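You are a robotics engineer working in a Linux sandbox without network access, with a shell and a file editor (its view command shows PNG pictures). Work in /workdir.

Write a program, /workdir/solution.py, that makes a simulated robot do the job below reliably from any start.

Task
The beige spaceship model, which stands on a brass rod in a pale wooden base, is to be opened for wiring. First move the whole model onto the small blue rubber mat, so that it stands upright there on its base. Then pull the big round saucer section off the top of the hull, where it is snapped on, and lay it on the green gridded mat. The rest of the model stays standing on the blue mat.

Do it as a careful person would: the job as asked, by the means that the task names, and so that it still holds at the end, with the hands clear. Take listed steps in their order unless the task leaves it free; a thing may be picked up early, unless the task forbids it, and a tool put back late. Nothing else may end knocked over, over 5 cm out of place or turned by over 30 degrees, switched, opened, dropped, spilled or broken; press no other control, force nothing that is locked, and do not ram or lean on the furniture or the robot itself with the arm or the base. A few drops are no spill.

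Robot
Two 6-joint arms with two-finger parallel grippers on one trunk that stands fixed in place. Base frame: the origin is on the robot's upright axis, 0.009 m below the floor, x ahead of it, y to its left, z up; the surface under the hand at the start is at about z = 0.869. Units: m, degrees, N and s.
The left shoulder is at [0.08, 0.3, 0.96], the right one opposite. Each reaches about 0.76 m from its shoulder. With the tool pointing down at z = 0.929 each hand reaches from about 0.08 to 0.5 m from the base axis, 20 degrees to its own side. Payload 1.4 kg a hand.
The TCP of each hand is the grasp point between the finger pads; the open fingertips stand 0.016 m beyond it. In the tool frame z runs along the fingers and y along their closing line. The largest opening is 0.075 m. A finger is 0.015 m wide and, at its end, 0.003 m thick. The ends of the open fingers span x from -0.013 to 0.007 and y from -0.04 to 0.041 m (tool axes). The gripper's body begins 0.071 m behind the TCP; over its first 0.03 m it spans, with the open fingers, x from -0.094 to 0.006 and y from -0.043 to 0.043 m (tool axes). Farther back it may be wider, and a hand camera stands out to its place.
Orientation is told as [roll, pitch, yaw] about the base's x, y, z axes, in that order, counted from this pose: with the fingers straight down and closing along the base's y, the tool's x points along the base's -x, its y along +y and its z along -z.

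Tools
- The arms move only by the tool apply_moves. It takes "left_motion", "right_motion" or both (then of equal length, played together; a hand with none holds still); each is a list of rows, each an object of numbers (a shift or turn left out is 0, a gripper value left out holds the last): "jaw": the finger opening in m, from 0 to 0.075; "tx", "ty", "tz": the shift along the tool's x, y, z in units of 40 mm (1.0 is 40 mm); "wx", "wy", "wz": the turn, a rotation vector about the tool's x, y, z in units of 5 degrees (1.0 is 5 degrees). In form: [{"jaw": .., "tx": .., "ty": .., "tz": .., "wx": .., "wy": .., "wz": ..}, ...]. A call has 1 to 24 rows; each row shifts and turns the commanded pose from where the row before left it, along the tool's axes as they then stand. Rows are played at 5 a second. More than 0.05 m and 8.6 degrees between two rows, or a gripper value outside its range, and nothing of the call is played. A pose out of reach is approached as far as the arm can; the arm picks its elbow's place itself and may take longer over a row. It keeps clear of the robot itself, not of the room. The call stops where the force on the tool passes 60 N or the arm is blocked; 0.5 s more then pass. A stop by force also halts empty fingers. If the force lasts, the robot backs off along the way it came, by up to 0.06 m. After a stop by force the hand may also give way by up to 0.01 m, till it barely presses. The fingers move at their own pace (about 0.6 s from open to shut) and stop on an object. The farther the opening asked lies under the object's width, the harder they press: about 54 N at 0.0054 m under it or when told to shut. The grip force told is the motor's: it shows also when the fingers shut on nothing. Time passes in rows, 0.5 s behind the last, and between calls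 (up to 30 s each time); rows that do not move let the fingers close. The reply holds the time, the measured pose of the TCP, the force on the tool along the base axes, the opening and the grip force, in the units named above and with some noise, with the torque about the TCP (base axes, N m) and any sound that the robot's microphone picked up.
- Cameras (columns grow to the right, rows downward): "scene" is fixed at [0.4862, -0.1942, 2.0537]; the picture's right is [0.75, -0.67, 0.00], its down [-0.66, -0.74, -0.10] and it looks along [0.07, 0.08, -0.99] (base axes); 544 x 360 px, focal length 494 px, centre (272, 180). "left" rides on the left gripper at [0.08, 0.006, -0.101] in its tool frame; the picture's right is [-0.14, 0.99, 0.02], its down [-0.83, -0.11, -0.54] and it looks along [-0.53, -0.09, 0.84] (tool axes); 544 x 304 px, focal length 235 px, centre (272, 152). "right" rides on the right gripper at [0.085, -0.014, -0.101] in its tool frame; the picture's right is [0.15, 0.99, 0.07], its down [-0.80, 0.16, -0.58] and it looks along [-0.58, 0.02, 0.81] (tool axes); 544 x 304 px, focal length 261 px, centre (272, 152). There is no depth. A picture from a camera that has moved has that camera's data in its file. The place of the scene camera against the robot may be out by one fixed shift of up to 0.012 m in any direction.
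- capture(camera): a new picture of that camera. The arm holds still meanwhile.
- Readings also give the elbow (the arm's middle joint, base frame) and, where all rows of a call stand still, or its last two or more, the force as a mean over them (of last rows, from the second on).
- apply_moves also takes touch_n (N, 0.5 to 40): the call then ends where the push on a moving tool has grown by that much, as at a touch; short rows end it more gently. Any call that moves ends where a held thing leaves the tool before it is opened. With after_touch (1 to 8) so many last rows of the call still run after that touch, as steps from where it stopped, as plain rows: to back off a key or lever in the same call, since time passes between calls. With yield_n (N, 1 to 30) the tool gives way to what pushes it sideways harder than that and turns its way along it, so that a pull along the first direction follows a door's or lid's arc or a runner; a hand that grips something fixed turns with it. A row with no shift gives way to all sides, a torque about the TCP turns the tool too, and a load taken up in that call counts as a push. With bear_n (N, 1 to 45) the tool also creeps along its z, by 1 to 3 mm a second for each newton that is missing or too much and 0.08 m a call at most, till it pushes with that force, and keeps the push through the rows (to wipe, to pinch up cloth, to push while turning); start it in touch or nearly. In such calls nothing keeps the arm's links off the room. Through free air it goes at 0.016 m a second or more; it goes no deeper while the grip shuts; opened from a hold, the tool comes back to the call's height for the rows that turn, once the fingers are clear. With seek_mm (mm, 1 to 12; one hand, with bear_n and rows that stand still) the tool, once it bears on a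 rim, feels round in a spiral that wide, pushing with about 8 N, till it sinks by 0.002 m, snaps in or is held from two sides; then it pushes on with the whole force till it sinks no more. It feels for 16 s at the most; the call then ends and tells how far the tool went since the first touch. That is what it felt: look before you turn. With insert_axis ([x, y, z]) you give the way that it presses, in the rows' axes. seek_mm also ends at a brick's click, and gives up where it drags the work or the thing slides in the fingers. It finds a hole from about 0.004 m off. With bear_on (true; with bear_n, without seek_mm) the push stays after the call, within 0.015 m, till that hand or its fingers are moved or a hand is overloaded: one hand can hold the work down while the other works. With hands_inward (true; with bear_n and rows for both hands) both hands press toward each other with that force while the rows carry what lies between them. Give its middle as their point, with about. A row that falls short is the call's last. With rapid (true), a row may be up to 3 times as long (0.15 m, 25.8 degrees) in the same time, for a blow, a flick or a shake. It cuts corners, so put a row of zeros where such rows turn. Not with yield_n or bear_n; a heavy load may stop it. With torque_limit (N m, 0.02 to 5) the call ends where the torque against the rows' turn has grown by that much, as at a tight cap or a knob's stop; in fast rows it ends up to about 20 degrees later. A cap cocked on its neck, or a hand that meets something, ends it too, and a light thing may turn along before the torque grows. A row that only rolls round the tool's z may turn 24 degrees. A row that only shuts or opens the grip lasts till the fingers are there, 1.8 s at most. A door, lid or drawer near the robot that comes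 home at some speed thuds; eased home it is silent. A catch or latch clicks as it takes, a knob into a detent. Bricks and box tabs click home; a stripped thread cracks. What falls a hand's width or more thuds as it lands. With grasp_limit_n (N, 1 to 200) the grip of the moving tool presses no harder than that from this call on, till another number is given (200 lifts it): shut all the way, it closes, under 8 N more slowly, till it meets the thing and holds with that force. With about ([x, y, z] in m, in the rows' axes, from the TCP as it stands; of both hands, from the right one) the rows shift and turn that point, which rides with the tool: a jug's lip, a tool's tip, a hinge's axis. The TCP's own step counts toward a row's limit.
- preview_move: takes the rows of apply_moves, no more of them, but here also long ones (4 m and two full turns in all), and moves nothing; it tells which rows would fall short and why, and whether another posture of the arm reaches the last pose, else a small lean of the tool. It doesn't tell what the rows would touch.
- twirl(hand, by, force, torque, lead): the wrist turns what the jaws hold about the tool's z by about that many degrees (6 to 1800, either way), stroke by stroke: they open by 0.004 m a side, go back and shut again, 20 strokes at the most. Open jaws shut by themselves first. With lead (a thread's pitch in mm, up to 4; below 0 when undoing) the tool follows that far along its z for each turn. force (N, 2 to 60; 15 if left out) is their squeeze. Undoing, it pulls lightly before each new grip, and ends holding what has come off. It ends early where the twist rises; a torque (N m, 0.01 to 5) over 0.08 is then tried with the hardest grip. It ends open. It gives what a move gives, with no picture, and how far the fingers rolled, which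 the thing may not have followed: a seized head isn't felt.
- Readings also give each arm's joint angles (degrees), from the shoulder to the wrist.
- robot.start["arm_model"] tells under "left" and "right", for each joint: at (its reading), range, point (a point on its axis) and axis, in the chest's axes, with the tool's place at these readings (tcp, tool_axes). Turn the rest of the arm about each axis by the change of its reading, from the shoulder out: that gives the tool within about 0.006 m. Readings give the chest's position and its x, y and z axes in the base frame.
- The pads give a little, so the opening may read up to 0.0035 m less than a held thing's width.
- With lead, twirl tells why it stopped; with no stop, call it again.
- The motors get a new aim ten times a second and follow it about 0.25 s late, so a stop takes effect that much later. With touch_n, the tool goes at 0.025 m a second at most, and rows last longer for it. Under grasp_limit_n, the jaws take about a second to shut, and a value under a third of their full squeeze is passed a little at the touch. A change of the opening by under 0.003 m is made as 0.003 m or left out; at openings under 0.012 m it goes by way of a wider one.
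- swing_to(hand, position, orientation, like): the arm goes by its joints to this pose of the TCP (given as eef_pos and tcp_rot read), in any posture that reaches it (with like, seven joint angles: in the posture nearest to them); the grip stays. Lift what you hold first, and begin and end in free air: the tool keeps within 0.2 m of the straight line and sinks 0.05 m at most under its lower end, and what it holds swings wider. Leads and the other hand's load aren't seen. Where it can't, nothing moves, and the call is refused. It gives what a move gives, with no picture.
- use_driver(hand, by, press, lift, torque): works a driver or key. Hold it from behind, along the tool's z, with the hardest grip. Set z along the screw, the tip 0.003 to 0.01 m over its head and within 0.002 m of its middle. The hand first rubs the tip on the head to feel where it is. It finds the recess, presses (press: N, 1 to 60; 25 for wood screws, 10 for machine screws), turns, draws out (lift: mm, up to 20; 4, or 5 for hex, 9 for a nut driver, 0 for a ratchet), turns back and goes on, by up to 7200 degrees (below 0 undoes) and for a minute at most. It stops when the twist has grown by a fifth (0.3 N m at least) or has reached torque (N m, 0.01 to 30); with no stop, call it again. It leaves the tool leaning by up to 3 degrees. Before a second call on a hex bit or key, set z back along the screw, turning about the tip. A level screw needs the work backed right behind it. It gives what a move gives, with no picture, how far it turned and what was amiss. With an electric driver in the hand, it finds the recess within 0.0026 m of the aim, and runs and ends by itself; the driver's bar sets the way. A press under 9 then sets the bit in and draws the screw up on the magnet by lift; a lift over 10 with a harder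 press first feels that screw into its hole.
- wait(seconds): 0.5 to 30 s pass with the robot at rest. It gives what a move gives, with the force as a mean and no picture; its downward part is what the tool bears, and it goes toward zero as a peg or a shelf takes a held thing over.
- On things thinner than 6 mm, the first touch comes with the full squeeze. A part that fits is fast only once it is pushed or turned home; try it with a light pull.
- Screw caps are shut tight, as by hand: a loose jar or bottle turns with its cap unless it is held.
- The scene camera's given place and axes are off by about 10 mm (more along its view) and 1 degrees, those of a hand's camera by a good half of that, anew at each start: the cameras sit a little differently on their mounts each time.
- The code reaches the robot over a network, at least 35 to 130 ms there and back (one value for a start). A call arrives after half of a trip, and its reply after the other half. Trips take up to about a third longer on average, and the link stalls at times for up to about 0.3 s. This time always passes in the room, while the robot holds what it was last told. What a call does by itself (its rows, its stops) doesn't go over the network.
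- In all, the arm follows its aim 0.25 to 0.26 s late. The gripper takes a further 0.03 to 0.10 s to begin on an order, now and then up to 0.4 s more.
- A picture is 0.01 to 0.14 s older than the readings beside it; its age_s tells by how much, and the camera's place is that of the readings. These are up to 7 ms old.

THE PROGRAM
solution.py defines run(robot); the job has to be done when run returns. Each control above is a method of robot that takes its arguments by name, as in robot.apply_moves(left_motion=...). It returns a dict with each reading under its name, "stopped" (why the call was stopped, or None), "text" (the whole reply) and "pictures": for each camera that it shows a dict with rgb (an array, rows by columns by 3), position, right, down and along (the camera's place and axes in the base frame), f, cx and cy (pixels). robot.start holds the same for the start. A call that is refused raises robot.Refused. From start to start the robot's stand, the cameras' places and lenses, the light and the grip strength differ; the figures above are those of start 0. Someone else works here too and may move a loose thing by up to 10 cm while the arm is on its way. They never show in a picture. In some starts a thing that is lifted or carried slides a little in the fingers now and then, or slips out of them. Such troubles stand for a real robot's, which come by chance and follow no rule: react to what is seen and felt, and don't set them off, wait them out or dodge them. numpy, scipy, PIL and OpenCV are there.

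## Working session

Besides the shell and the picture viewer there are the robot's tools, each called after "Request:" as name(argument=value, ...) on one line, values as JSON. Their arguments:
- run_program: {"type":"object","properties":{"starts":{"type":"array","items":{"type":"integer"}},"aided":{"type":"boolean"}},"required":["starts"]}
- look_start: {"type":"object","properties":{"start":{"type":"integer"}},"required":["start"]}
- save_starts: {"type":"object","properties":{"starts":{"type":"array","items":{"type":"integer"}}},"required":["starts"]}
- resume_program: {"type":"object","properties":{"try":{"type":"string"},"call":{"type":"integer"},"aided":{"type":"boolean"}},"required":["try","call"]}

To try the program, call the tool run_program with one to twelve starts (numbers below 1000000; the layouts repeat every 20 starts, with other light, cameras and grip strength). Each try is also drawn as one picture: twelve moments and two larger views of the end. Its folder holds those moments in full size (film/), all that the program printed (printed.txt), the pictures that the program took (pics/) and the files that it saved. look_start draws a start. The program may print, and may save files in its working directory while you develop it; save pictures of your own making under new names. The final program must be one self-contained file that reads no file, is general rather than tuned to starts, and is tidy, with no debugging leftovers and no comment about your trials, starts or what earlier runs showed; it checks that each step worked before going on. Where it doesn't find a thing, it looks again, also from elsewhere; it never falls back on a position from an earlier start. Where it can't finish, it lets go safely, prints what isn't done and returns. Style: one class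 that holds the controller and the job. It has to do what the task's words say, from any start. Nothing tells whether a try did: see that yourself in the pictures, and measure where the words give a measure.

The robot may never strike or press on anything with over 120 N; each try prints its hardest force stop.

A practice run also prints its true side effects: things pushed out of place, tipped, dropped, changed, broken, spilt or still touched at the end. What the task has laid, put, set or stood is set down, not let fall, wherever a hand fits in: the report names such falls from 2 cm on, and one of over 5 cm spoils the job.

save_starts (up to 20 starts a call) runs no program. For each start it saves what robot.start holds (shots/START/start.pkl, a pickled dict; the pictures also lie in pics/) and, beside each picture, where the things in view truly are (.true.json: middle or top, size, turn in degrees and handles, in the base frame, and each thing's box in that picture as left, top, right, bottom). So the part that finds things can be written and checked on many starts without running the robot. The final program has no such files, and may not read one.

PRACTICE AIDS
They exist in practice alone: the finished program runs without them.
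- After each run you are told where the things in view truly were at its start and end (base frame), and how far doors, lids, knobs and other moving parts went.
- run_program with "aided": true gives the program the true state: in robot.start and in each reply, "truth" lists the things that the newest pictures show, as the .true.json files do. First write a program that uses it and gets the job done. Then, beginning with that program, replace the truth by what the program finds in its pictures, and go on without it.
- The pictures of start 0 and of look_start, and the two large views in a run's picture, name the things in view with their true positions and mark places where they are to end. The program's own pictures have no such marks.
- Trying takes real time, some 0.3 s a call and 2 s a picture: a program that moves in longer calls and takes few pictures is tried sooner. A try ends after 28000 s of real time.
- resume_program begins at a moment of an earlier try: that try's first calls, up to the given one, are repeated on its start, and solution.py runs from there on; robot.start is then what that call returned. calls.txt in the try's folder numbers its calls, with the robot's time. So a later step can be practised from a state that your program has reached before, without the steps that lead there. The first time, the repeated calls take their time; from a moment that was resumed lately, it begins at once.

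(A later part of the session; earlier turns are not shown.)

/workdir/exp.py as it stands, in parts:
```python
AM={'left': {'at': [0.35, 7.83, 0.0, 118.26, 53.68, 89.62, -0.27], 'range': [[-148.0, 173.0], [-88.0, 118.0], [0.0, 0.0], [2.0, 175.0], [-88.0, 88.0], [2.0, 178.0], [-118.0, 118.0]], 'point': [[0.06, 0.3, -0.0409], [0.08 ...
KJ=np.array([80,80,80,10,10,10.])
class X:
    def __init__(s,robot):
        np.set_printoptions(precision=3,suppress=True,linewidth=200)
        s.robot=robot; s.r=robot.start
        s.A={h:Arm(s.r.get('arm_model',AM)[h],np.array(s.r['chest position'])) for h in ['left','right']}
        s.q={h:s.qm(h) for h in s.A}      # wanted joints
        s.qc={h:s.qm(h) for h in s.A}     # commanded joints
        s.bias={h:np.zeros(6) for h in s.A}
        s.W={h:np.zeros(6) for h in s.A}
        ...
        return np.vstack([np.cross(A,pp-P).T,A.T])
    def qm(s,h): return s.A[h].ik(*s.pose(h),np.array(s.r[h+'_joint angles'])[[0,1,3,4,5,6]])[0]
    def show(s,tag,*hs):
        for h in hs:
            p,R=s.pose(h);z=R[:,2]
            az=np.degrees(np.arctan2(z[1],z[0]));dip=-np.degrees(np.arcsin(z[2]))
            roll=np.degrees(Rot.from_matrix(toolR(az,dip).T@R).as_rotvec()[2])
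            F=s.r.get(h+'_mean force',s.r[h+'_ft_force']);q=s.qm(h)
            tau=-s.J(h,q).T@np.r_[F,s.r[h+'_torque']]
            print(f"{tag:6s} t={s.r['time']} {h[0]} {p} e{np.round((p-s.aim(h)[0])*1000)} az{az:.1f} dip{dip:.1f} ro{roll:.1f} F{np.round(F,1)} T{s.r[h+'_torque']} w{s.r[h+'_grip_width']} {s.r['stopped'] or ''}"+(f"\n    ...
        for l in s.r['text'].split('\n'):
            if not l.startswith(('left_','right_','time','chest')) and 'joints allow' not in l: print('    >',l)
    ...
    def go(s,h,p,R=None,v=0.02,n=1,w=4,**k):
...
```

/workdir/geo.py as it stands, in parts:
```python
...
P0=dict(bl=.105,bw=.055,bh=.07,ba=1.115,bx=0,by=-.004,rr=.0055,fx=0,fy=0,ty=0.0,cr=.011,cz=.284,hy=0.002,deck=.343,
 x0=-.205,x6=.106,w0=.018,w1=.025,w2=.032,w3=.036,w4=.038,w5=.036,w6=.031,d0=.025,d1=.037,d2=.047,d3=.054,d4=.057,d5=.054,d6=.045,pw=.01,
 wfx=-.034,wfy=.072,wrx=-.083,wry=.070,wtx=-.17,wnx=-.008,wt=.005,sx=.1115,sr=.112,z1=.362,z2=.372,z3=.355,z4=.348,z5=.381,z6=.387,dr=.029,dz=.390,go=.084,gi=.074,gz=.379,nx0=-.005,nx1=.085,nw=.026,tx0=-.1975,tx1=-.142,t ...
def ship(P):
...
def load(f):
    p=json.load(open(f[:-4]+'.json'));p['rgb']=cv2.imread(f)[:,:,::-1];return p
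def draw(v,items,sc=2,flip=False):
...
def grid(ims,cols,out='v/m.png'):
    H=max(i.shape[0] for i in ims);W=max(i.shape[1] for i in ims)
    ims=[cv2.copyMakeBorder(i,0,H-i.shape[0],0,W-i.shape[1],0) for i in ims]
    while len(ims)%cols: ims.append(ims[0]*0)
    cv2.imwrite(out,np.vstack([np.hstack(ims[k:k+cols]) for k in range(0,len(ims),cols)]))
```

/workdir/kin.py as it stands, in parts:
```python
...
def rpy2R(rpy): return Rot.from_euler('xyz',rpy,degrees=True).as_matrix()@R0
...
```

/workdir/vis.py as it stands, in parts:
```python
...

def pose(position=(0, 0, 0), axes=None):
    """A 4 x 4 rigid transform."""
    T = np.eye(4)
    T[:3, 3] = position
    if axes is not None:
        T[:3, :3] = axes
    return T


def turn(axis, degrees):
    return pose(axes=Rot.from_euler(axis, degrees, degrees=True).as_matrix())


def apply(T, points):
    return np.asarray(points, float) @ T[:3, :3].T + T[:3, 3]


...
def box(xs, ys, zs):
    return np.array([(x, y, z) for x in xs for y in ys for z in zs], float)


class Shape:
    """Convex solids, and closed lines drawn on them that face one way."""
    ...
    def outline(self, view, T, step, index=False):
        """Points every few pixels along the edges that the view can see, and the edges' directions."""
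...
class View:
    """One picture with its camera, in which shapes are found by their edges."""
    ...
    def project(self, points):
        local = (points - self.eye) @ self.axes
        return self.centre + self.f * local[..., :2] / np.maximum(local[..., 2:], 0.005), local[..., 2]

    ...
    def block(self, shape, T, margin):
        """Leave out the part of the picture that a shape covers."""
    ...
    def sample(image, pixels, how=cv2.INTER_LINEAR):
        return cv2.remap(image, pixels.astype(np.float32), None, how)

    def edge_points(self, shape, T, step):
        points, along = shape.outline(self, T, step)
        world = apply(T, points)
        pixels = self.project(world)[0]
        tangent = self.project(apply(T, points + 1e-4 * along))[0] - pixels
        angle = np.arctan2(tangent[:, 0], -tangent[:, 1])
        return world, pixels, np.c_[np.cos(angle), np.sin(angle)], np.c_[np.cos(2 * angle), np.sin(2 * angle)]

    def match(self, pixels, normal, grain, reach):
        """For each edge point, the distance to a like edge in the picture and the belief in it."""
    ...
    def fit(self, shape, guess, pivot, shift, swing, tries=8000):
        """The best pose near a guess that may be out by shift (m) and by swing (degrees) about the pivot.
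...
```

View /workdir/v/m.png

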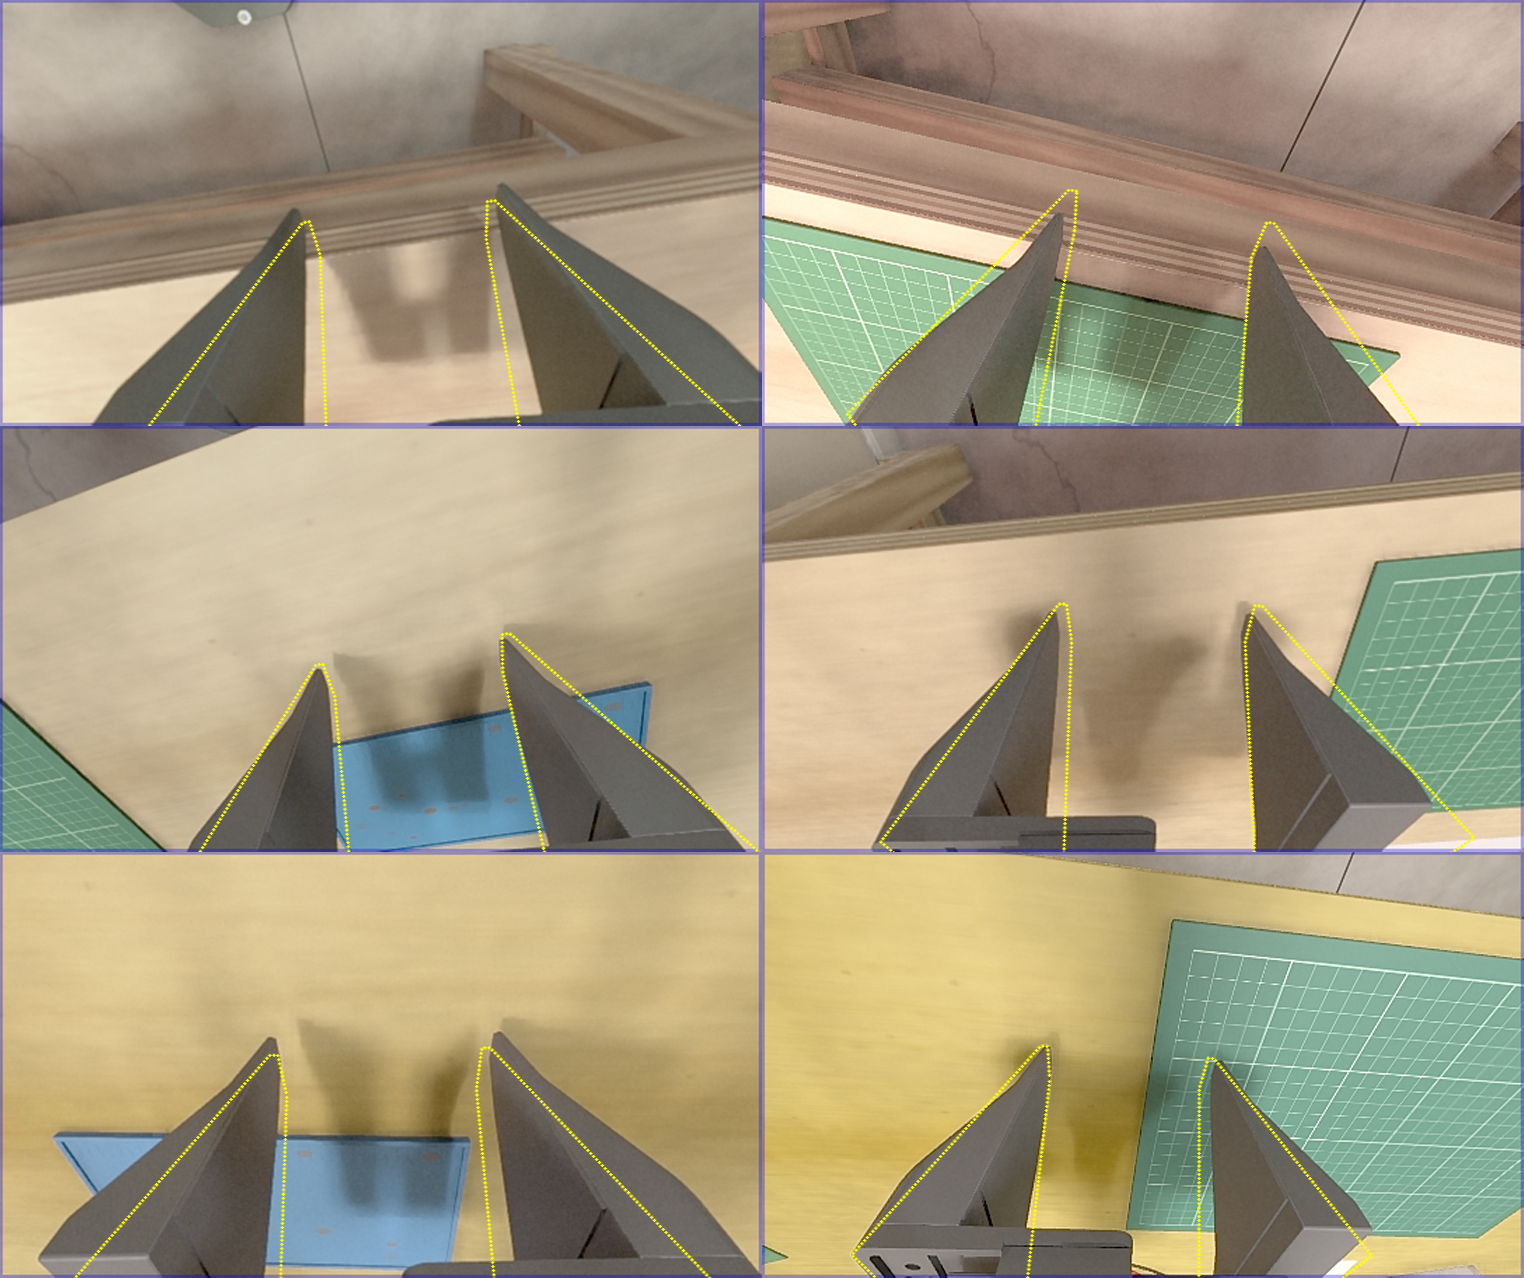

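```bash
cd /workdir; cat >> geo.py <<'EOF'
def calibrate(build,P,sig,obs,rounds=(3,2,2,1.4,1.4,1,1),Pprior=None):
    """obs: list of dict(v,T,guess,pivot,spread)"""
    keys=list(sig);S=np.array([sig[k] for k in keys]);P=dict(P);Pp=dict(Pprior or P)
    for reach in rounds:
        sh=build(P);D=np.array([(build(dict(P,**{k:P[k]+1e-4})).corners-sh.corners)/1e-4*sig[k] for k in keys])
        H=np.eye(len(keys));b=-np.array([(P[k]-Pp[k])/sig[k] for k in keys]);st=[];sc=[]
        for o in obs:
            v,T=o['v'],o['T'];ix=sh.outline(v,T,3,True);w,px,n,g=v.edge_points(sh,T,3);gap,bel=v.match(px,n,g,reach)
            slope=np.stack([((v.project(w+1e-4*e)[0]-px)*n).sum(1) for e in np.eye(3)],1)*1e4
            J=np.c_[slope,np.cross(w-o['pivot'],slope)]*o['spread']
            a,c,s=ix[:,0].astype(int),ix[:,1].astype(int),ix[:,2:]
            G=np.einsum('knd,nd->nk',D[:,a]*(1-s)+D[:,c]*s,slope@T[:3,:3])
            m=T@np.linalg.inv(o['guess']);dr=np.r_[apply(m,o['pivot'])-o['pivot'],Rot.from_matrix(m[:3,:3]).as_rotvec()]/o['spread']
            W=bel/(2*reach**2);A=np.linalg.inv((J.T*W)@J+np.eye(6));B=(J.T*W)@G;r=(J.T*W)@gap-dr
            H+=(G.T*W)@G-B.T@A@B;b+=(G.T*W)@gap-B.T@A@r;st.append((A,B,r));o['drift']=dr*o['spread']
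            sc.append(bel.sum()/max(1,v.sample(v.free,px[None],0).sum()))
        d=np.linalg.solve(H,b)
        for k,x in zip(keys,d*S): P[k]+=float(x)
        for o,(A,B,r) in zip(obs,st):
            ch=A@(r-B@d)*o['spread'];o['T']=pose(o['pivot']+ch[:3],Rot.from_rotvec(ch[3:]).as_matrix())@pose(-o['pivot'])@o['T']
    print('share',np.round(sc,2))
    return {k:round(x,4) for k,x in P.items()}
EOF
cat > fing.py <<'EOF'
from geo import *
from kin import rpy2R
import pickle,glob,os
F0=dict(tx=.005,tz=.016,ty=.0378,tt=.002,bx=.004,by=.0375,bz=-.068,kz=-.015,kt=.007,mz=-.052,mt=.024,ot=.027,ux=-.008,wx=-.08)
def fingers(P,w=.075):
    g=type('g',(),P);S=[]
    def sec(z,t):
        u=(g.tz-z)/(g.tz-g.bz);x=g.tx+(g.bx-g.tx)*u;y=g.ty+(g.by-g.ty)*u+(w-.075)/2;x2=g.ux+(g.wx-g.ux)*u
        return [(x,y,z),(x,y+t,z),(x2,y,z),(x2,y+t,z)]
    for s in (1,-1):
        S.append(np.array(sec(g.tz,g.tt)+sec(g.kz,g.kt)+sec(g.bz,g.kt))*[1,s,1])
        S.append(np.array(sec(g.kz,g.kt)+sec(g.mz,g.mt)+sec(g.bz,g.ot))*[1,s,1])
    return Shape(S)
if __name__=='__main__':
    obs=[];P=F0
    for i in range(20):
        if i==4: continue
        s=pickle.load(open(f'shots/{i}/start.pkl','rb'))
        for h in ('left','right'):
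            v=View(s['pictures'][h]);T=pose(s[h+'_eef_pos'],rpy2R(s[h+'_tcp_rot']))
            obs.append(dict(v=v,guess=T,pivot=v.eye,spread=np.r_[[.004]*3,[np.radians(.5)]*3]))
    for it in range(2):
        for o in obs: o['T'],q=o['v'].fit(fingers(P),o['guess'],o['pivot'],.005,.5,3000)
        P=calibrate(fingers,P,dict({k:.003 for k in F0},ty=.0005,tz=.001,tx=.001,wx=.02),obs,Pprior=F0);print(P)
    d=np.array([o['drift'] for o in obs]);print(d.mean(0).round(4),d.std(0).round(4),np.abs(d).max(0).round(4))
    json.dump(P,open('F.json','w'))
    grid([draw(o['v'],[(fingers(P),o['T'],None)],1.3) for o in obs[:4]],2)
EOF
time python3 fing.py
```

```text
share [0.33 0.6  0.6  0.57 0.58 0.55 0.49 0.54 0.56 0.53 0.49 0.44 0.49 0.57
 0.59 0.37 0.55 0.59 0.52 0.47 0.62 0.57 0.6  0.56 0.63 0.53 0.5  0.51
 0.42 0.38 0.49 0.52 0.64 0.56 0.49 0.45 0.6  0.47]
{'tx': 0.0056, 'tz': 0.0147, 'ty': 0.0378, 'tt': 0.0026, 'bx': 0.0059, 'by': 0.0389, 'bz': -0.071, 'kz': -0.0113, 'kt': 0.007, 'mz': -0.0493, 'mt': 0.0223, 'ot': 0.0267, 'ux': -0.0077, 'wx': -0.0696}
share [0.65 0.65 0.69 0.63 0.64 0.61 0.54 0.63 0.65 0.58 0.58 0.65 0.54 0.63
 0.67 0.48 0.62 0.65 0.56 0.52 0.7  0.62 0.65 0.63 0.67 0.58 0.57 0.55
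 0.62 0.53 0.54 0.58 0.66 0.63 0.58 0.66 0.66 0.53]
{'tx': 0.006, 'tz': 0.0146, 'ty': 0.0382, 'tt': 0.003, 'bx': 0.0082, 'by': 0.0379, 'bz': -0.074, 'kz': -0.006, 'kt': 0.0045, 'mz': -0.0545, 'mt': 0.0229, 'ot': 0.0223, 'ux': -0.008, 'wx': -0.0667}
[-0.0006  0.0001  0.0006  0.0007  0.0036 -0.003 ] [0.0045 0.0039 0.0046 0.0083 0.0049 0.0148] [0.0114 0.0088 0.0135 0.0157 0.014  0.028 ]
real	0m16.207s
user	0m25.907s
sys	0m0.827s
```

View /workdir/v/m.png

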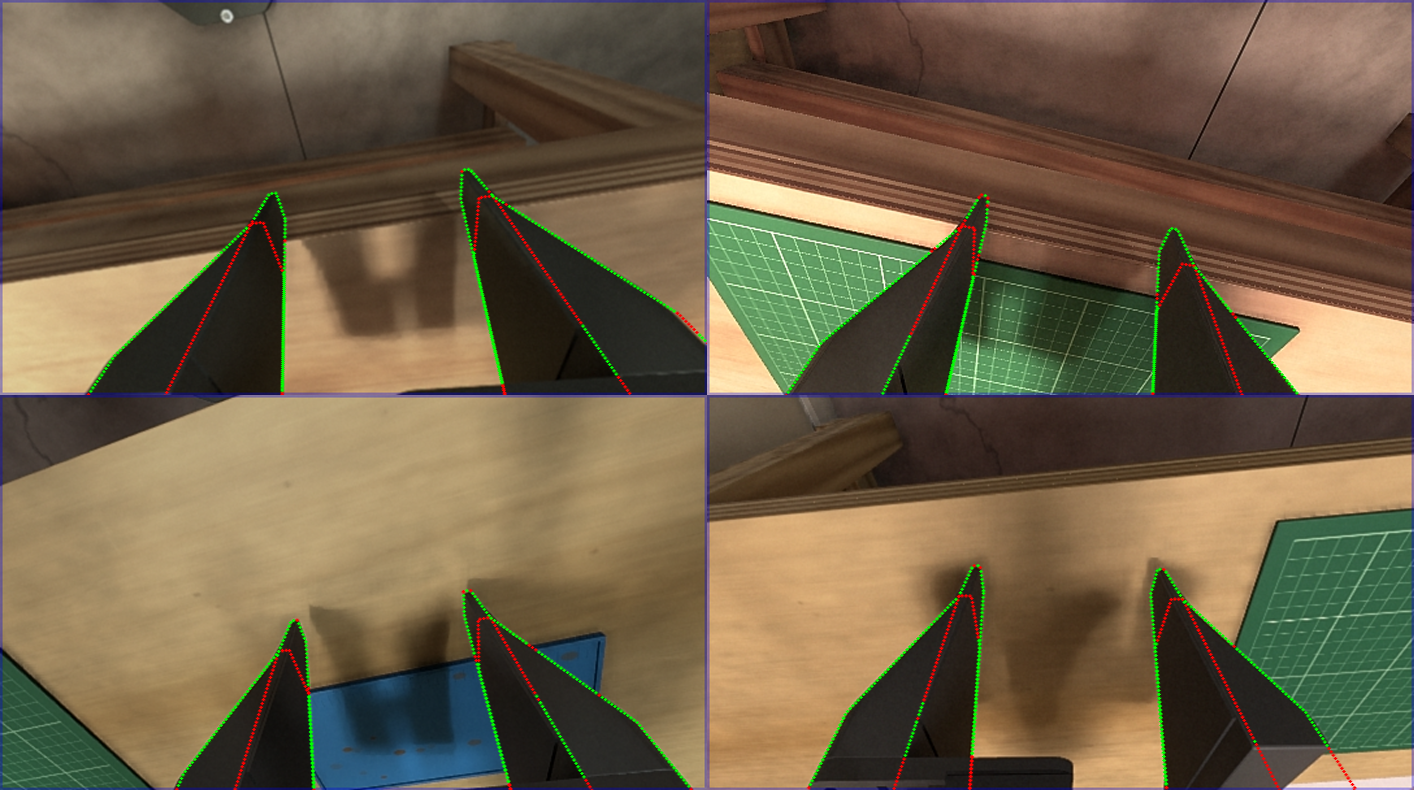

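```bash
cd /workdir; cat > fing.py <<'EOF'
from geo import *
from kin import rpy2R
import pickle,glob,os
F0={'tx': 0.006, 'tz': 0.015, 'ty': 0.0378, 'tt': 0.003, 'bx': 0.006, 'by': 0.0378, 'bz': -0.071, 'kz': -0.007, 'kt': 0.005, 'mz': -0.053, 'mt': 0.0229, 'ot': 0.0229, 'ux': -0.008, 'wx': -0.0667}
def fingers(P):
    g=type('g',(),P)
    L=np.array([(g.wx,g.ty,g.bz),(g.ux,g.ty,g.tz),(g.tx,g.ty,g.tz),(g.tx,g.ty+g.tt,g.tz),(g.tx,g.ty+g.kt,g.kz),(g.tx,g.ty+g.mt,g.mz),(g.tx,g.ty+g.ot,g.bz),(g.tx,g.ty,g.bz)])
    return Shape([],[(L*[1,s,1],(1,0,0)) for s in (1,-1)])
def hand(w):
    f=np.vstack([box((-.01,.006),(w/2,w/2+.003),(.016,)),box((-.055,.006),(w/2,w/2+.023),(-.053,)),box((-.07,.006),(w/2,w/2+.023),(-.071,-.09))])
    return Shape([f,f*[1,-1,1],box((-.094,.008),(-.08,.08),(-.1,-.074))])
if __name__=='__main__':
    obs=[];P=F0
    for i in range(20):
        if i==4: continue
        s=pickle.load(open(f'shots/{i}/start.pkl','rb'))
        for h in ('left','right'):
            v=View(s['pictures'][h]);T=pose(s[h+'_eef_pos'],rpy2R(s[h+'_tcp_rot']))
            obs.append(dict(v=v,guess=T,pivot=v.eye,spread=np.r_[[.004]*3,[np.radians(.4)]*3]))
    for it in range(2):
        for o in obs: o['T'],q=o['v'].fit(fingers(P),o['guess'],o['pivot'],.005,.4,3000)
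        P=calibrate(fingers,P,dict({k:.003 for k in F0},ty=.0003,tz=.001,tx=.001,wx=.02,bz=1e-5),obs,Pprior=F0);print(P)
    d=np.array([o['drift'] for o in obs]);print(d.mean(0).round(4),d.std(0).round(4),np.abs(d).max(0).round(4));print(d[::2].mean(0).round(4),d[1::2].mean(0).round(4))
    json.dump(P,open('F.json','w'))
EOF
python3 fing.py
cat > cal.py <<'EOF'
from fing import *
import time
FP=json.load(open('F.json'))
def truthT(c,yaw,z): return pose((c[0],c[1],z))@turn('z',yaw)@pose((.0565,.003,0))
def handview(f,st,h,w=.075):
    s=pickle.load(open(f'shots/{st}/start.pkl','rb'));v0=View(s['pictures'][h]);T=pose(s[h+'_eef_pos'],rpy2R(s[h+'_tcp_rot']))
    T2,q=v0.fit(fingers(FP),T,v0.eye,.005,.4,3000);C0=pose(v0.eye,v0.axes)
    v=View(load(f));tool=pose(v.eye,v.axes)@np.linalg.inv(C0)@T;C=tool@np.linalg.inv(T2)@C0
    v.eye,v.axes=C[:3,3],C[:3,:3];v.block(hand(w),tool,3);return v,tool
if __name__=='__main__':
    obs=[];A=truthT((.744,-.099),-90,.869);B=truthT((.501,.065),-51,.873)
    for f,T in [('003_start0/pics/'+x,A) for x in('004_right','009_right','011_right','007_left','020_left')]+[('004_start0/pics/'+x,A) for x in('003_right','005_right','008_right')]+[('006_start0/pics/'+x,B) for x in('024_right','030_right','034_right','040_left')]+[('007_start0/pics/'+x,B) for x in('046_left','051_right','054_right')]:
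        v,tool=handview('runs/'+f+'.png',0,f.split('_')[-1])
        obs.append(dict(v=v,guess=T,pivot=tool[:3,3],spread=np.r_[[.007]*3,[np.radians(2.5)]*3]))
    nh=len(obs)
    for i in range(20):
        if i==4: continue
        s=pickle.load(open(f'shots/{i}/start.pkl','rb'));t=[o for o in json.load(open(f'shots/{i}/pics/000_scene.true.json'))['things'] if o['name']=='spaceship model'][0]
        T=truthT(t['centre'],t['yaw'],t['foot_top_z'][0])
        obs.append(dict(v=View(s['pictures']['scene']),guess=T,pivot=apply(T,(0,0,.3)),spread=np.r_[[.012]*3,[np.radians(.8)]*3]))
    P=P0
    for it in range(2):
        t=time.time()
        for o in obs: o['T'],q=o['v'].fit(ship(P),o['guess'],o['pivot'],o['spread'][:3],np.degrees(o['spread'][3:]))
        print((time.time()-t)/len(obs))
        P=calibrate(ship,P,dict({k:.003 for k in P0},sr=.0002,ba=.01,deck=.0005,sx=.0003,hy=.0003,pw=.002),obs,Pprior=P0)
    print(P)
    json.dump(P,open('P.json','w'))
    for o in obs[:nh]: print((o['drift'][:3]*1000).round(1),np.degrees(o['drift'][3:]).round(1))
    d=np.array([o['drift'] for o in obs[nh:]]);print(d.mean(0).round(4),d.std(0).round(4),np.abs(d).max(0).round(4))
    grid([draw(obs[i]['v'],[(ship(P),obs[i]['T'],None)],1.5,True) for i in (0,2,4,6,10,11,14,12)],2)
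EOF
OMP_NUM_THREADS=1 python3 cal.py
```

```text
share [0.89 0.85 0.89 0.77 0.86 0.76 0.7  0.77 0.84 0.74 0.67 0.78 0.66 0.85
 0.89 0.62 0.79 0.87 0.69 0.66 0.9  0.85 0.8  0.85 0.87 0.74 0.68 0.69
 0.78 0.65 0.66 0.72 0.89 0.84 0.71 0.88 0.85 0.66]
{'tx': 0.0075, 'tz': 0.0135, 'ty': 0.038, 'tt': 0.002, 'bx': 0.006, 'by': 0.0378, 'bz': -0.071, 'kz': -0.0141, 'kt': 0.0069, 'mz': -0.054, 'mt': 0.0232, 'ot': 0.0231, 'ux': -0.0067, 'wx': -0.0656}
share [0.89 0.86 0.89 0.77 0.86 0.77 0.7  0.76 0.84 0.74 0.68 0.78 0.66 0.84
 0.88 0.62 0.79 0.86 0.7  0.66 0.9  0.8  0.8  0.86 0.88 0.74 0.69 0.69
 0.77 0.65 0.68 0.72 0.9  0.85 0.71 0.88 0.84 0.65]
{'tx': 0.0074, 'tz': 0.0134, 'ty': 0.038, 'tt': 0.0021, 'bx': 0.006, 'by': 0.0378, 'bz': -0.071, 'kz': -0.0141, 'kt': 0.007, 'mz': -0.054, 'mt': 0.0234, 'ot': 0.0233, 'ux': -0.0067, 'wx': -0.0654}
[-0.0006 -0.0002 -0.0006  0.0015 -0.0048 -0.0011] [0.0046 0.0038 0.0046 0.0092 0.0041 0.0124] [0.0115 0.0083 0.0121 0.0193 0.0146 0.02  ]
[-0.0021 -0.0026 -0.0004  0.009  -0.0045  0.0105] [ 0.001   0.0023 -0.0009 -0.006  -0.005  -0.0128]
0.25327079436358285
share [0.78 0.77 0.77 0.73 0.74 0.77 0.74 0.76 0.72 0.85 0.83 0.7  0.73 0.82
 0.8  0.81 0.82 0.82 0.81 0.82 0.82 0.82 0.82 0.8  0.81 0.79 0.8  0.84
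 0.81 0.79 0.83 0.79 0.81 0.82]
0.2702652706819422
share [0.78 0.78 0.78 0.74 0.74 0.76 0.75 0.76 0.73 0.85 0.83 0.7  0.75 0.82
 0.8  0.78 0.82 0.79 0.8  0.81 0.81 0.82 0.81 0.79 0.8  0.78 0.8  0.83
 0.8  0.79 0.83 0.79 0.8  0.81]
{'bl': 0.1058, 'bw': 0.0573, 'bh': 0.0695, 'ba': 1.1178, 'bx': 0.0015, 'by': -0.0064, 'rr': 0.0048, 'fx': 0.0019, 'fy': -0.004, 'ty': 0.0026, 'cr': 0.0101, 'cz': 0.2882, 'hy': 0.0021, 'deck': 0.3428, 'x0': -0.2055, 'x6': 0.1093, 'w0': 0.0196, 'w1': 0.0304, 'w2': 0.031, 'w3': 0.0383, 'w4': 0.0397, 'w5': 0.0391, 'w6': 0.0312, 'd0': 0.0225, 'd1': 0.0291, 'd2': 0.0426, 'd3': 0.0514, 'd4': 0.055, 'd5': 0.0534, 'd6': 0.0426, 'pw': 0.0079, 'wfx': -0.0358, 'wfy': 0.0721, 'wrx': -0.0869, 'wry': 0.0685, 'wtx': -0.1812, 'wnx': -0.0008, 'wt': 0.0016, 'sx': 0.1134, 'sr': 0.1107, 'z1': 0.3646, 'z2': 0.3729, 'z3': 0.3549, 'z4': 0.3474, 'z5': 0.3805, 'z6': 0.3878, 'dr': 0.0299, 'dz': 0.388, 'go': 0.0845, 'gi': 0.0756, 'gz': 0.3772, 'nx0': 0.004, 'nx1': 0.0851, 'nw': 0.0314, 'tx0': -0.2054, 'tx1': -0.143, 'tw': 0.0119}
[-0.9  8.5 -8.9] [1.8 0.2 0.1]
[-0.1  4.2 -5.5] [ 2.2  0.5 -0.3]
[ 7.4  3.9 -0.8] [2.  0.9 0.3]
[ 0.6  2.5 -2.7] [-0.6 -0.9 -2.7]
[-1.2  0.7 -1. ] [-2.1 -0.1 -1.7]
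[ 2.7  4.9 -6.6] [1.5 0.2 0. ]
[ 6.3 -0.4 -5.7] [ 1.6 -0.4  0.4]
[ -2.2  -3.5 -11.3] [ 0.8  1.1 -1.4]
[-1.9 -0.3 -5.7] [1.2 1.2 0.6]
[-3.3  4.4  1.1] [1.  2.2 0. ]
[-4.8  0.6 -2.6] [1.3 0.7 1.5]
[-0.1  2.9  2.7] [-0.8 -0.2 -2.5]
[-5.1  9.   4.7] [-0.3  0.6 -1.5]
[-3.7  0.9 -0.3] [2.4 2.1 0.2]
[ 1.1 -8.7 -2.3] [2.8 0.2 2.2]
[ 0.0058  0.0023 -0.0033  0.0056  0.0007  0.0028] [0.0105 0.0099 0.0149 0.01   0.0094 0.0092] [0.0375 0.0235 0.0388 0.0231 0.0222 0.0181]
```

View /workdir/v/m.png

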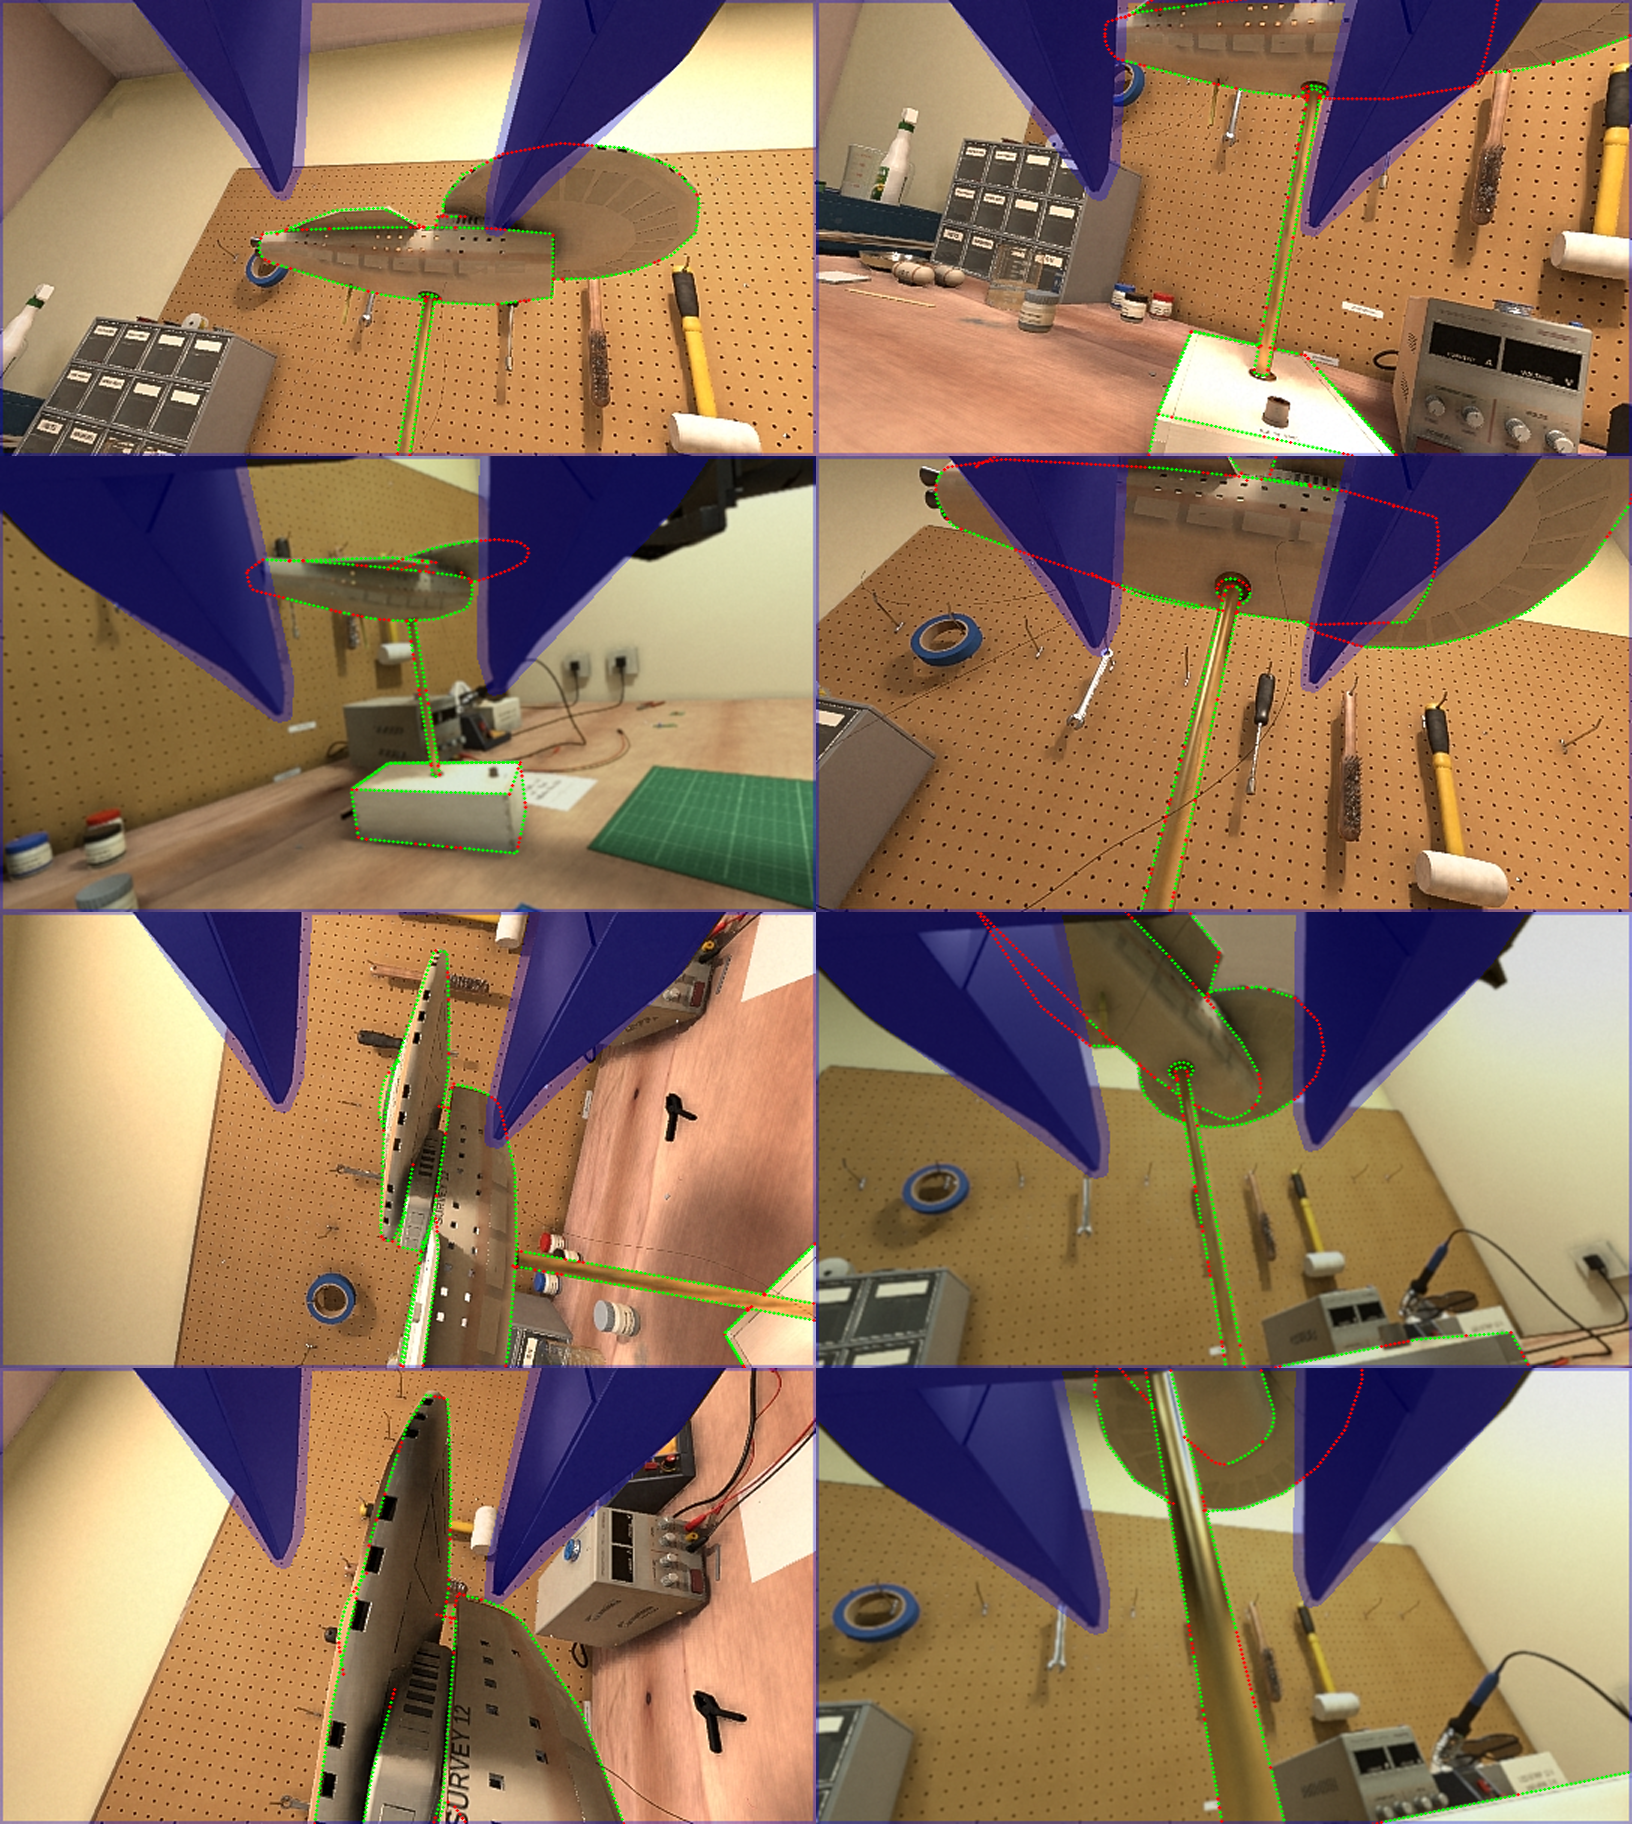

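```bash
cd /workdir; cat > main.py <<'EOF'
"""Stand the spaceship model on the blue mat, pull its saucer off and lay that on the green mat.

Poses are 4 x 4 matrices in the base frame; units are m, degrees and N. The model's own frame has
its origin on the bench under the rod, x toward the saucer and z up.
"""
from itertools import product
from types import SimpleNamespace

import cv2
import numpy as np
from scipy.optimize import minimize
from scipy.spatial import ConvexHull
from scipy.spatial.transform import Rotation

SIDES = ("left", "right")
OTHER = {"left": "right", "right": "left"}
UP = np.array([0.0, 0.0, 1.0])
JOINTS = [0, 1, 3, 4, 5, 6]              # the third of the seven angles read is a dummy
BENCH_GUESS = 0.865                      # where the search begins; the height is then measured
BENCH_AREA = ((0.2, 1.0), (-0.7, 0.7))
SEEN = 0.56                              # share of an outline that a picture has to bear out

OPEN = 0.075
ROD_GRIP = 40
SAUCER_GRIP = 24                         # thin plastic: it does not stand the full squeeze
SAUCER_WEIGHT = 1.0
MOST_PULL = 24
CARRY_HEIGHT = 0.027
STANDOFF = 0.11                          # a grasp is begun and ended this far back

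MAT_SIZES = {"blue": (0.19, 0.11, 0.005), "green": (0.30, 0.22, 0.003)}
BASE_TURN = 111.8                        # the wooden base's long side, from the hull's axis
MIDDLE = np.array([-0.02, -0.008, 0.0])  # between the middles of the base and of the whole model
SEAT = np.array([0.113, 0.0, 0.368])     # the saucer's middle while it is snapped on


# ---------------------------------------------------------------- geometry

def pose(position=(0, 0, 0), axes=None):
    T = np.eye(4)
    T[:3, 3] = position
    if axes is not None:
        T[:3, :3] = axes
    return T


def turn(axis, degrees):
    return pose(axes=Rotation.from_euler(axis, degrees, degrees=True).as_matrix())


def apply(T, points):
    return np.asarray(points, float) @ T[:3, :3].T + T[:3, 3]


def heading(vector):
    return np.degrees(np.arctan2(vector[1], vector[0]))


def wrap(degrees, period=360):
    return (degrees + period / 2) % period - period / 2


def upright(T):
    return pose(T[:3, 3]) @ turn("z", heading(T[:, 0]))


def difference(A, B):
    """The shift and the rotation vector (radians) that lead from pose A to pose B."""
    return np.r_[B[:3, 3] - A[:3, 3], Rotation.from_matrix(B[:3, :3] @ A[:3, :3].T).as_rotvec()]


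def apart(A, B):
    """The distance and the angle between two poses."""
    step = difference(A, B)
    return np.array([np.linalg.norm(step[:3]), np.degrees(np.linalg.norm(step[3:]))])


def displaced(T, step, pivot):
    """A pose turned about the pivot and then shifted; step is as difference gives it."""
    return pose(pivot + step[:3], Rotation.from_rotvec(step[3:]).as_matrix()) @ pose(-pivot) @ T


def between(A, B, share):
    return displaced(A, share * difference(A, B), A[:3, 3])


def grasp_at(point, azimuth, beyond, dip=0, roll=0):
    """The tool aimed at a point, dip degrees under level, with its TCP that far beyond the point."""
    return (pose(point) @ turn("z", azimuth) @ pose((beyond, 0, 0))
            @ turn("y", 90 + dip) @ turn("z", roll))


def backed(T, distance):
    """The tool drawn back on the level."""
    return pose(-distance * turn("z", heading(T[:, 2]))[:3, 0]) @ T


def ring(centre, radius):
    angles = np.arange(16) * np.pi / 8
    return centre + radius * np.c_[np.cos(angles), np.sin(angles), np.zeros(16)]


def box(xs, ys, zs):
    return np.array(list(product(xs, ys, zs)), float)


# ---------------------------------------------------------------- shapes

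def shape_of(solids, lines=()):
    """Convex solids (by their corners) and closed lines on them, each with the way it faces."""
    return SimpleNamespace(
        solids=solids, lines=lines, corners=np.vstack(solids + [line for line, _ in lines]),
        faces=[np.unique(ConvexHull(solid).equations.round(6), axis=0) for solid in solids])


def rod_at(height):
    """The rod's middle at a height: it leans a little."""
    return np.array([0.009, -0.03, 0.0]) * (0.28 - height) + height * UP


def hull_parts():
    base = apply(pose((0.0015, -0.0085, 0)) @ turn("z", BASE_TURN),
                 box((-0.1055, 0.1055), (-0.057, 0.057), (0, 0.07)))
    rod = np.vstack([ring(rod_at(z), 0.005) for z in np.linspace(0.07, 0.288, 6)])
    angles = np.linspace(0, np.pi, 13)
    across, down = (np.sign(v) * np.abs(v) ** 0.8 for v in (np.cos(angles), np.sin(angles)))
    hull = np.vstack([np.c_[np.full(13, x), width * across, 0.343 - depth * down] for x, width, depth in (
        (-0.2055, 0.02, 0.0225), (-0.16, 0.03, 0.032), (-0.11, 0.033, 0.043), (-0.055, 0.038, 0.0515),
        (0, 0.04, 0.055), (0.055, 0.039, 0.0535), (0.109, 0.031, 0.043))])
    wings = np.vstack([box((x,), (-y, y), (0.341, 0.343))
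                       for x, y in ((-0.001, 0.035), (-0.036, 0.072), (-0.087, 0.0685), (-0.181, 0.024))])
    tape = box((-0.198, -0.143), (-0.01, 0.014), (0.343,))[[0, 1, 3, 2]]
    collar = ring(rod_at(0.288), 0.01)
    return [rod, base, hull, wings], [(base[[1, 3, 7, 5]], UP), (tape, UP), (collar, -UP)]


def saucer_parts(middle):
    def rings(*profile):
        return [ring(middle + z * UP, radius) for radius, z in profile]

    lens = rings((0.111, -0.0035), (0.111, 0.005), (0.07, -0.013), (0.07, 0.0125), (0.03, -0.0205), (0.03, 0.0195))
    dome = rings((0.03, 0.0195), (0.03, 0.0205), (0.015, 0.027))
    band = rings((0.0845, 0.008), (0.0755, 0.01))
    return [np.vstack(lens), np.vstack(dome)], [(line, UP) for line in band]


def whole_parts():
    neck = box((0.004, 0.085), (-0.031, 0.031), (0.343, 0.36))
    (hull, hull_lines), (saucer, saucer_lines) = hull_parts(), saucer_parts(SEAT)
    return hull + saucer + [neck], hull_lines + saucer_lines


def hand_solids(opening):
    """What the gripper covers in its own camera's picture, in the tool frame."""
    y = opening / 2
    finger = np.vstack([box((-0.01, 0.007), (y, y + 0.003), (0.016,)),
                        box((-0.055, 0.007), (y, y + 0.024), (-0.053,)),
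                        box((-0.07, 0.007), (y, y + 0.024), (-0.071, -0.09))])
    return [finger, finger * (1, -1, 1), box((-0.094, 0.008), (-0.08, 0.08), (-0.1, -0.074))]


HULL = shape_of(*hull_parts())
WHOLE = shape_of(*whole_parts())
SAUCER = shape_of(*saucer_parts(np.zeros(3)))
WIRE = shape_of([box((-0.24, 0.05), (-0.06, 0.02), (0.1, 0.3))])  # where the loose wire hangs
FINGER_EDGE = np.array([(-0.0655, 0.038, -0.071), (-0.0067, 0.038, 0.0135), (0.0074, 0.038, 0.0135),
                        (0.0074, 0.04, 0.0135), (0.0074, 0.045, -0.014), (0.0074, 0.0613, -0.054),
                        (0.0074, 0.0613, -0.071), (0.0074, 0.038, -0.071)])
FINGERS = shape_of([], [(FINGER_EDGE * (1, sign, 1), np.array([1.0, 0, 0])) for sign in (1, -1)])
HAND_BALLS = np.array(  # x, y, z and radius, in the tool frame: fingers, rail, motors and camera
    [(x, y * sign, z, r) for sign in (1, -1) for x, y, z, r in (
        (-0.003, 0.038, 0.009, 0.008), (-0.012, 0.04, -0.022, 0.015),
        (-0.012, 0.046, -0.06, 0.018), (-0.05, 0.046, -0.06, 0.018))]
    + [(x, y, -0.09, 0.02) for x in (-0.012, -0.044, -0.076) for y in (-0.06, -0.02, 0.02, 0.06)]
    + [(-0.044, 0, -0.13, 0.035), (-0.044, 0, -0.17, 0.04), (0.04, 0, -0.125, 0.012), (0.088, 0, -0.11, 0.022)])


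def hidden_by(shape, points, eye):
    """Which points lie behind one of the shape's solids, as seen from the eye."""
    hidden = np.zeros(len(points), bool)
    for faces in shape.faces:
        rate = (eye - points) @ faces[:, :3].T
        cross = -(points @ faces[:, :3].T + faces[:, 3] + 0.0015) / np.where(np.abs(rate) < 1e-9, 1e-9, rate)
        hidden |= np.where(rate < 0, cross, 0).max(1, initial=0) < np.where(rate < 0, 1, cross).min(1, initial=1)
    return hidden


def obstacle(shape, T):
    """The face planes of a shape's solids in the base frame."""
    return [faces @ np.linalg.inv(T) for faces in shape.faces]


# ---------------------------------------------------------------- pictures

def camera_pose(picture):
    axes = Rotation.from_matrix(np.c_[picture["right"], picture["down"], picture["along"]])
    return pose(picture["position"], axes.as_matrix())


def view_of(picture, camera):
    """A picture with its camera's pose, its edges and a mask of the part that may be used."""
    rgb = np.asarray(picture["rgb"], np.float32) / 255
    lab = cv2.GaussianBlur(cv2.cvtColor(rgb, cv2.COLOR_RGB2Lab), (0, 0), 0.9)
    gx, gy = (cv2.Sobel(lab, cv2.CV_32F, *order, scale=0.125) for order in ((1, 0), (0, 1)))
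    power = (gx * gx + gy * gy).sum(2)
    noise = float(np.clip(4 * np.percentile(power, 30), 0.1, 1.5))
    # Edge directions are kept as doubled angles, so that polarity and contrast hardly matter.
    grain = np.dstack([(gx * gx - gy * gy).sum(2), 2 * (gx * gy).sum(2)]) / (power + noise)[..., None]
    free = np.zeros(power.shape, np.uint8)
    free[2:-2, 2:-2] = 1
    return SimpleNamespace(rgb=rgb, grain=grain, contrast=np.sqrt(power), free=free, f=picture["f"],
                           eye=camera[:3, 3], axes=camera[:3, :3],
                           centre=np.float32([picture["cx"], picture["cy"]]) - 0.5)


def project(view, points):
    local = (points - view.eye) @ view.axes
    return view.centre + view.f * local[..., :2] / np.maximum(local[..., 2:], 0.005)


def depth_of(view, points):
    return (points - view.eye) @ view.axes[:, 2]


def sample(image, pixels, how=cv2.INTER_LINEAR):
    return cv2.remap(image, np.ascontiguousarray(pixels, np.float32), None, how)


def without(view, solids, margin=3):
    """The view with the part masked that some solids cover."""
    free = view.free.copy()
    for solid in solids:
        ahead = solid[depth_of(view, solid) > 0.005]
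        if len(ahead) > 2:
            border = cv2.convexHull(project(view, ahead).round().astype(np.int32))
            cv2.fillConvexPoly(free, border, 0)
            cv2.polylines(free, [border], True, 0, 2 * margin)
    return SimpleNamespace(**{**vars(view), "free": free})


def outline(view, shape, T, step):
    """Points every few pixels along those edges of a shape that the view would show."""
    corners, eye = apply(T, shape.corners), apply(np.linalg.inv(T), view.eye)
    pixels, depth = project(view, corners), depth_of(view, corners)
    loops, first = [], 0
    for solid in shape.solids:
        ids = first + np.flatnonzero(depth[first:first + len(solid)] > 0.01)
        if len(ids) > 2:
            loops.append(ids[cv2.convexHull(pixels[ids].astype(np.float32), returnPoints=False)[:, 0]])
        first += len(solid)
    for line, facing in shape.lines:
        ids, ray = first + np.arange(len(line)), eye - line.mean(0)
        if ray @ facing > 0.15 * np.linalg.norm(ray) and depth[ids].min() > 0.01:
            loops.append(ids)
        first += len(line)
    points, along = [np.zeros((0, 3))], [np.zeros((0, 2))]
    for loop in loops:
        lengths = np.linalg.norm(pixels[np.roll(loop, -1)] - pixels[loop], axis=1)
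        ends = np.cumsum(lengths)
        at = np.arange(step / 2, ends[-1], step)
        k = np.searchsorted(ends, at)
        a, b, s = loop[k], np.roll(loop, -1)[k], 1 - (ends[k] - at) / lengths[k]
        s = s * depth[a] / (s * depth[a] + (1 - s) * depth[b])
        points.append(corners[a] + s[:, None] * (corners[b] - corners[a]))
        along.append(pixels[b] - pixels[a])
    points, along = np.vstack(points), np.vstack(along)
    pixels = project(view, points)
    keep = (np.abs(pixels - view.centre) < view.centre + 40).all(1)
    keep[keep] = ~hidden_by(shape, apply(np.linalg.inv(T), points[keep]), eye)
    angle = np.arctan2(along[keep, 0], -along[keep, 1])
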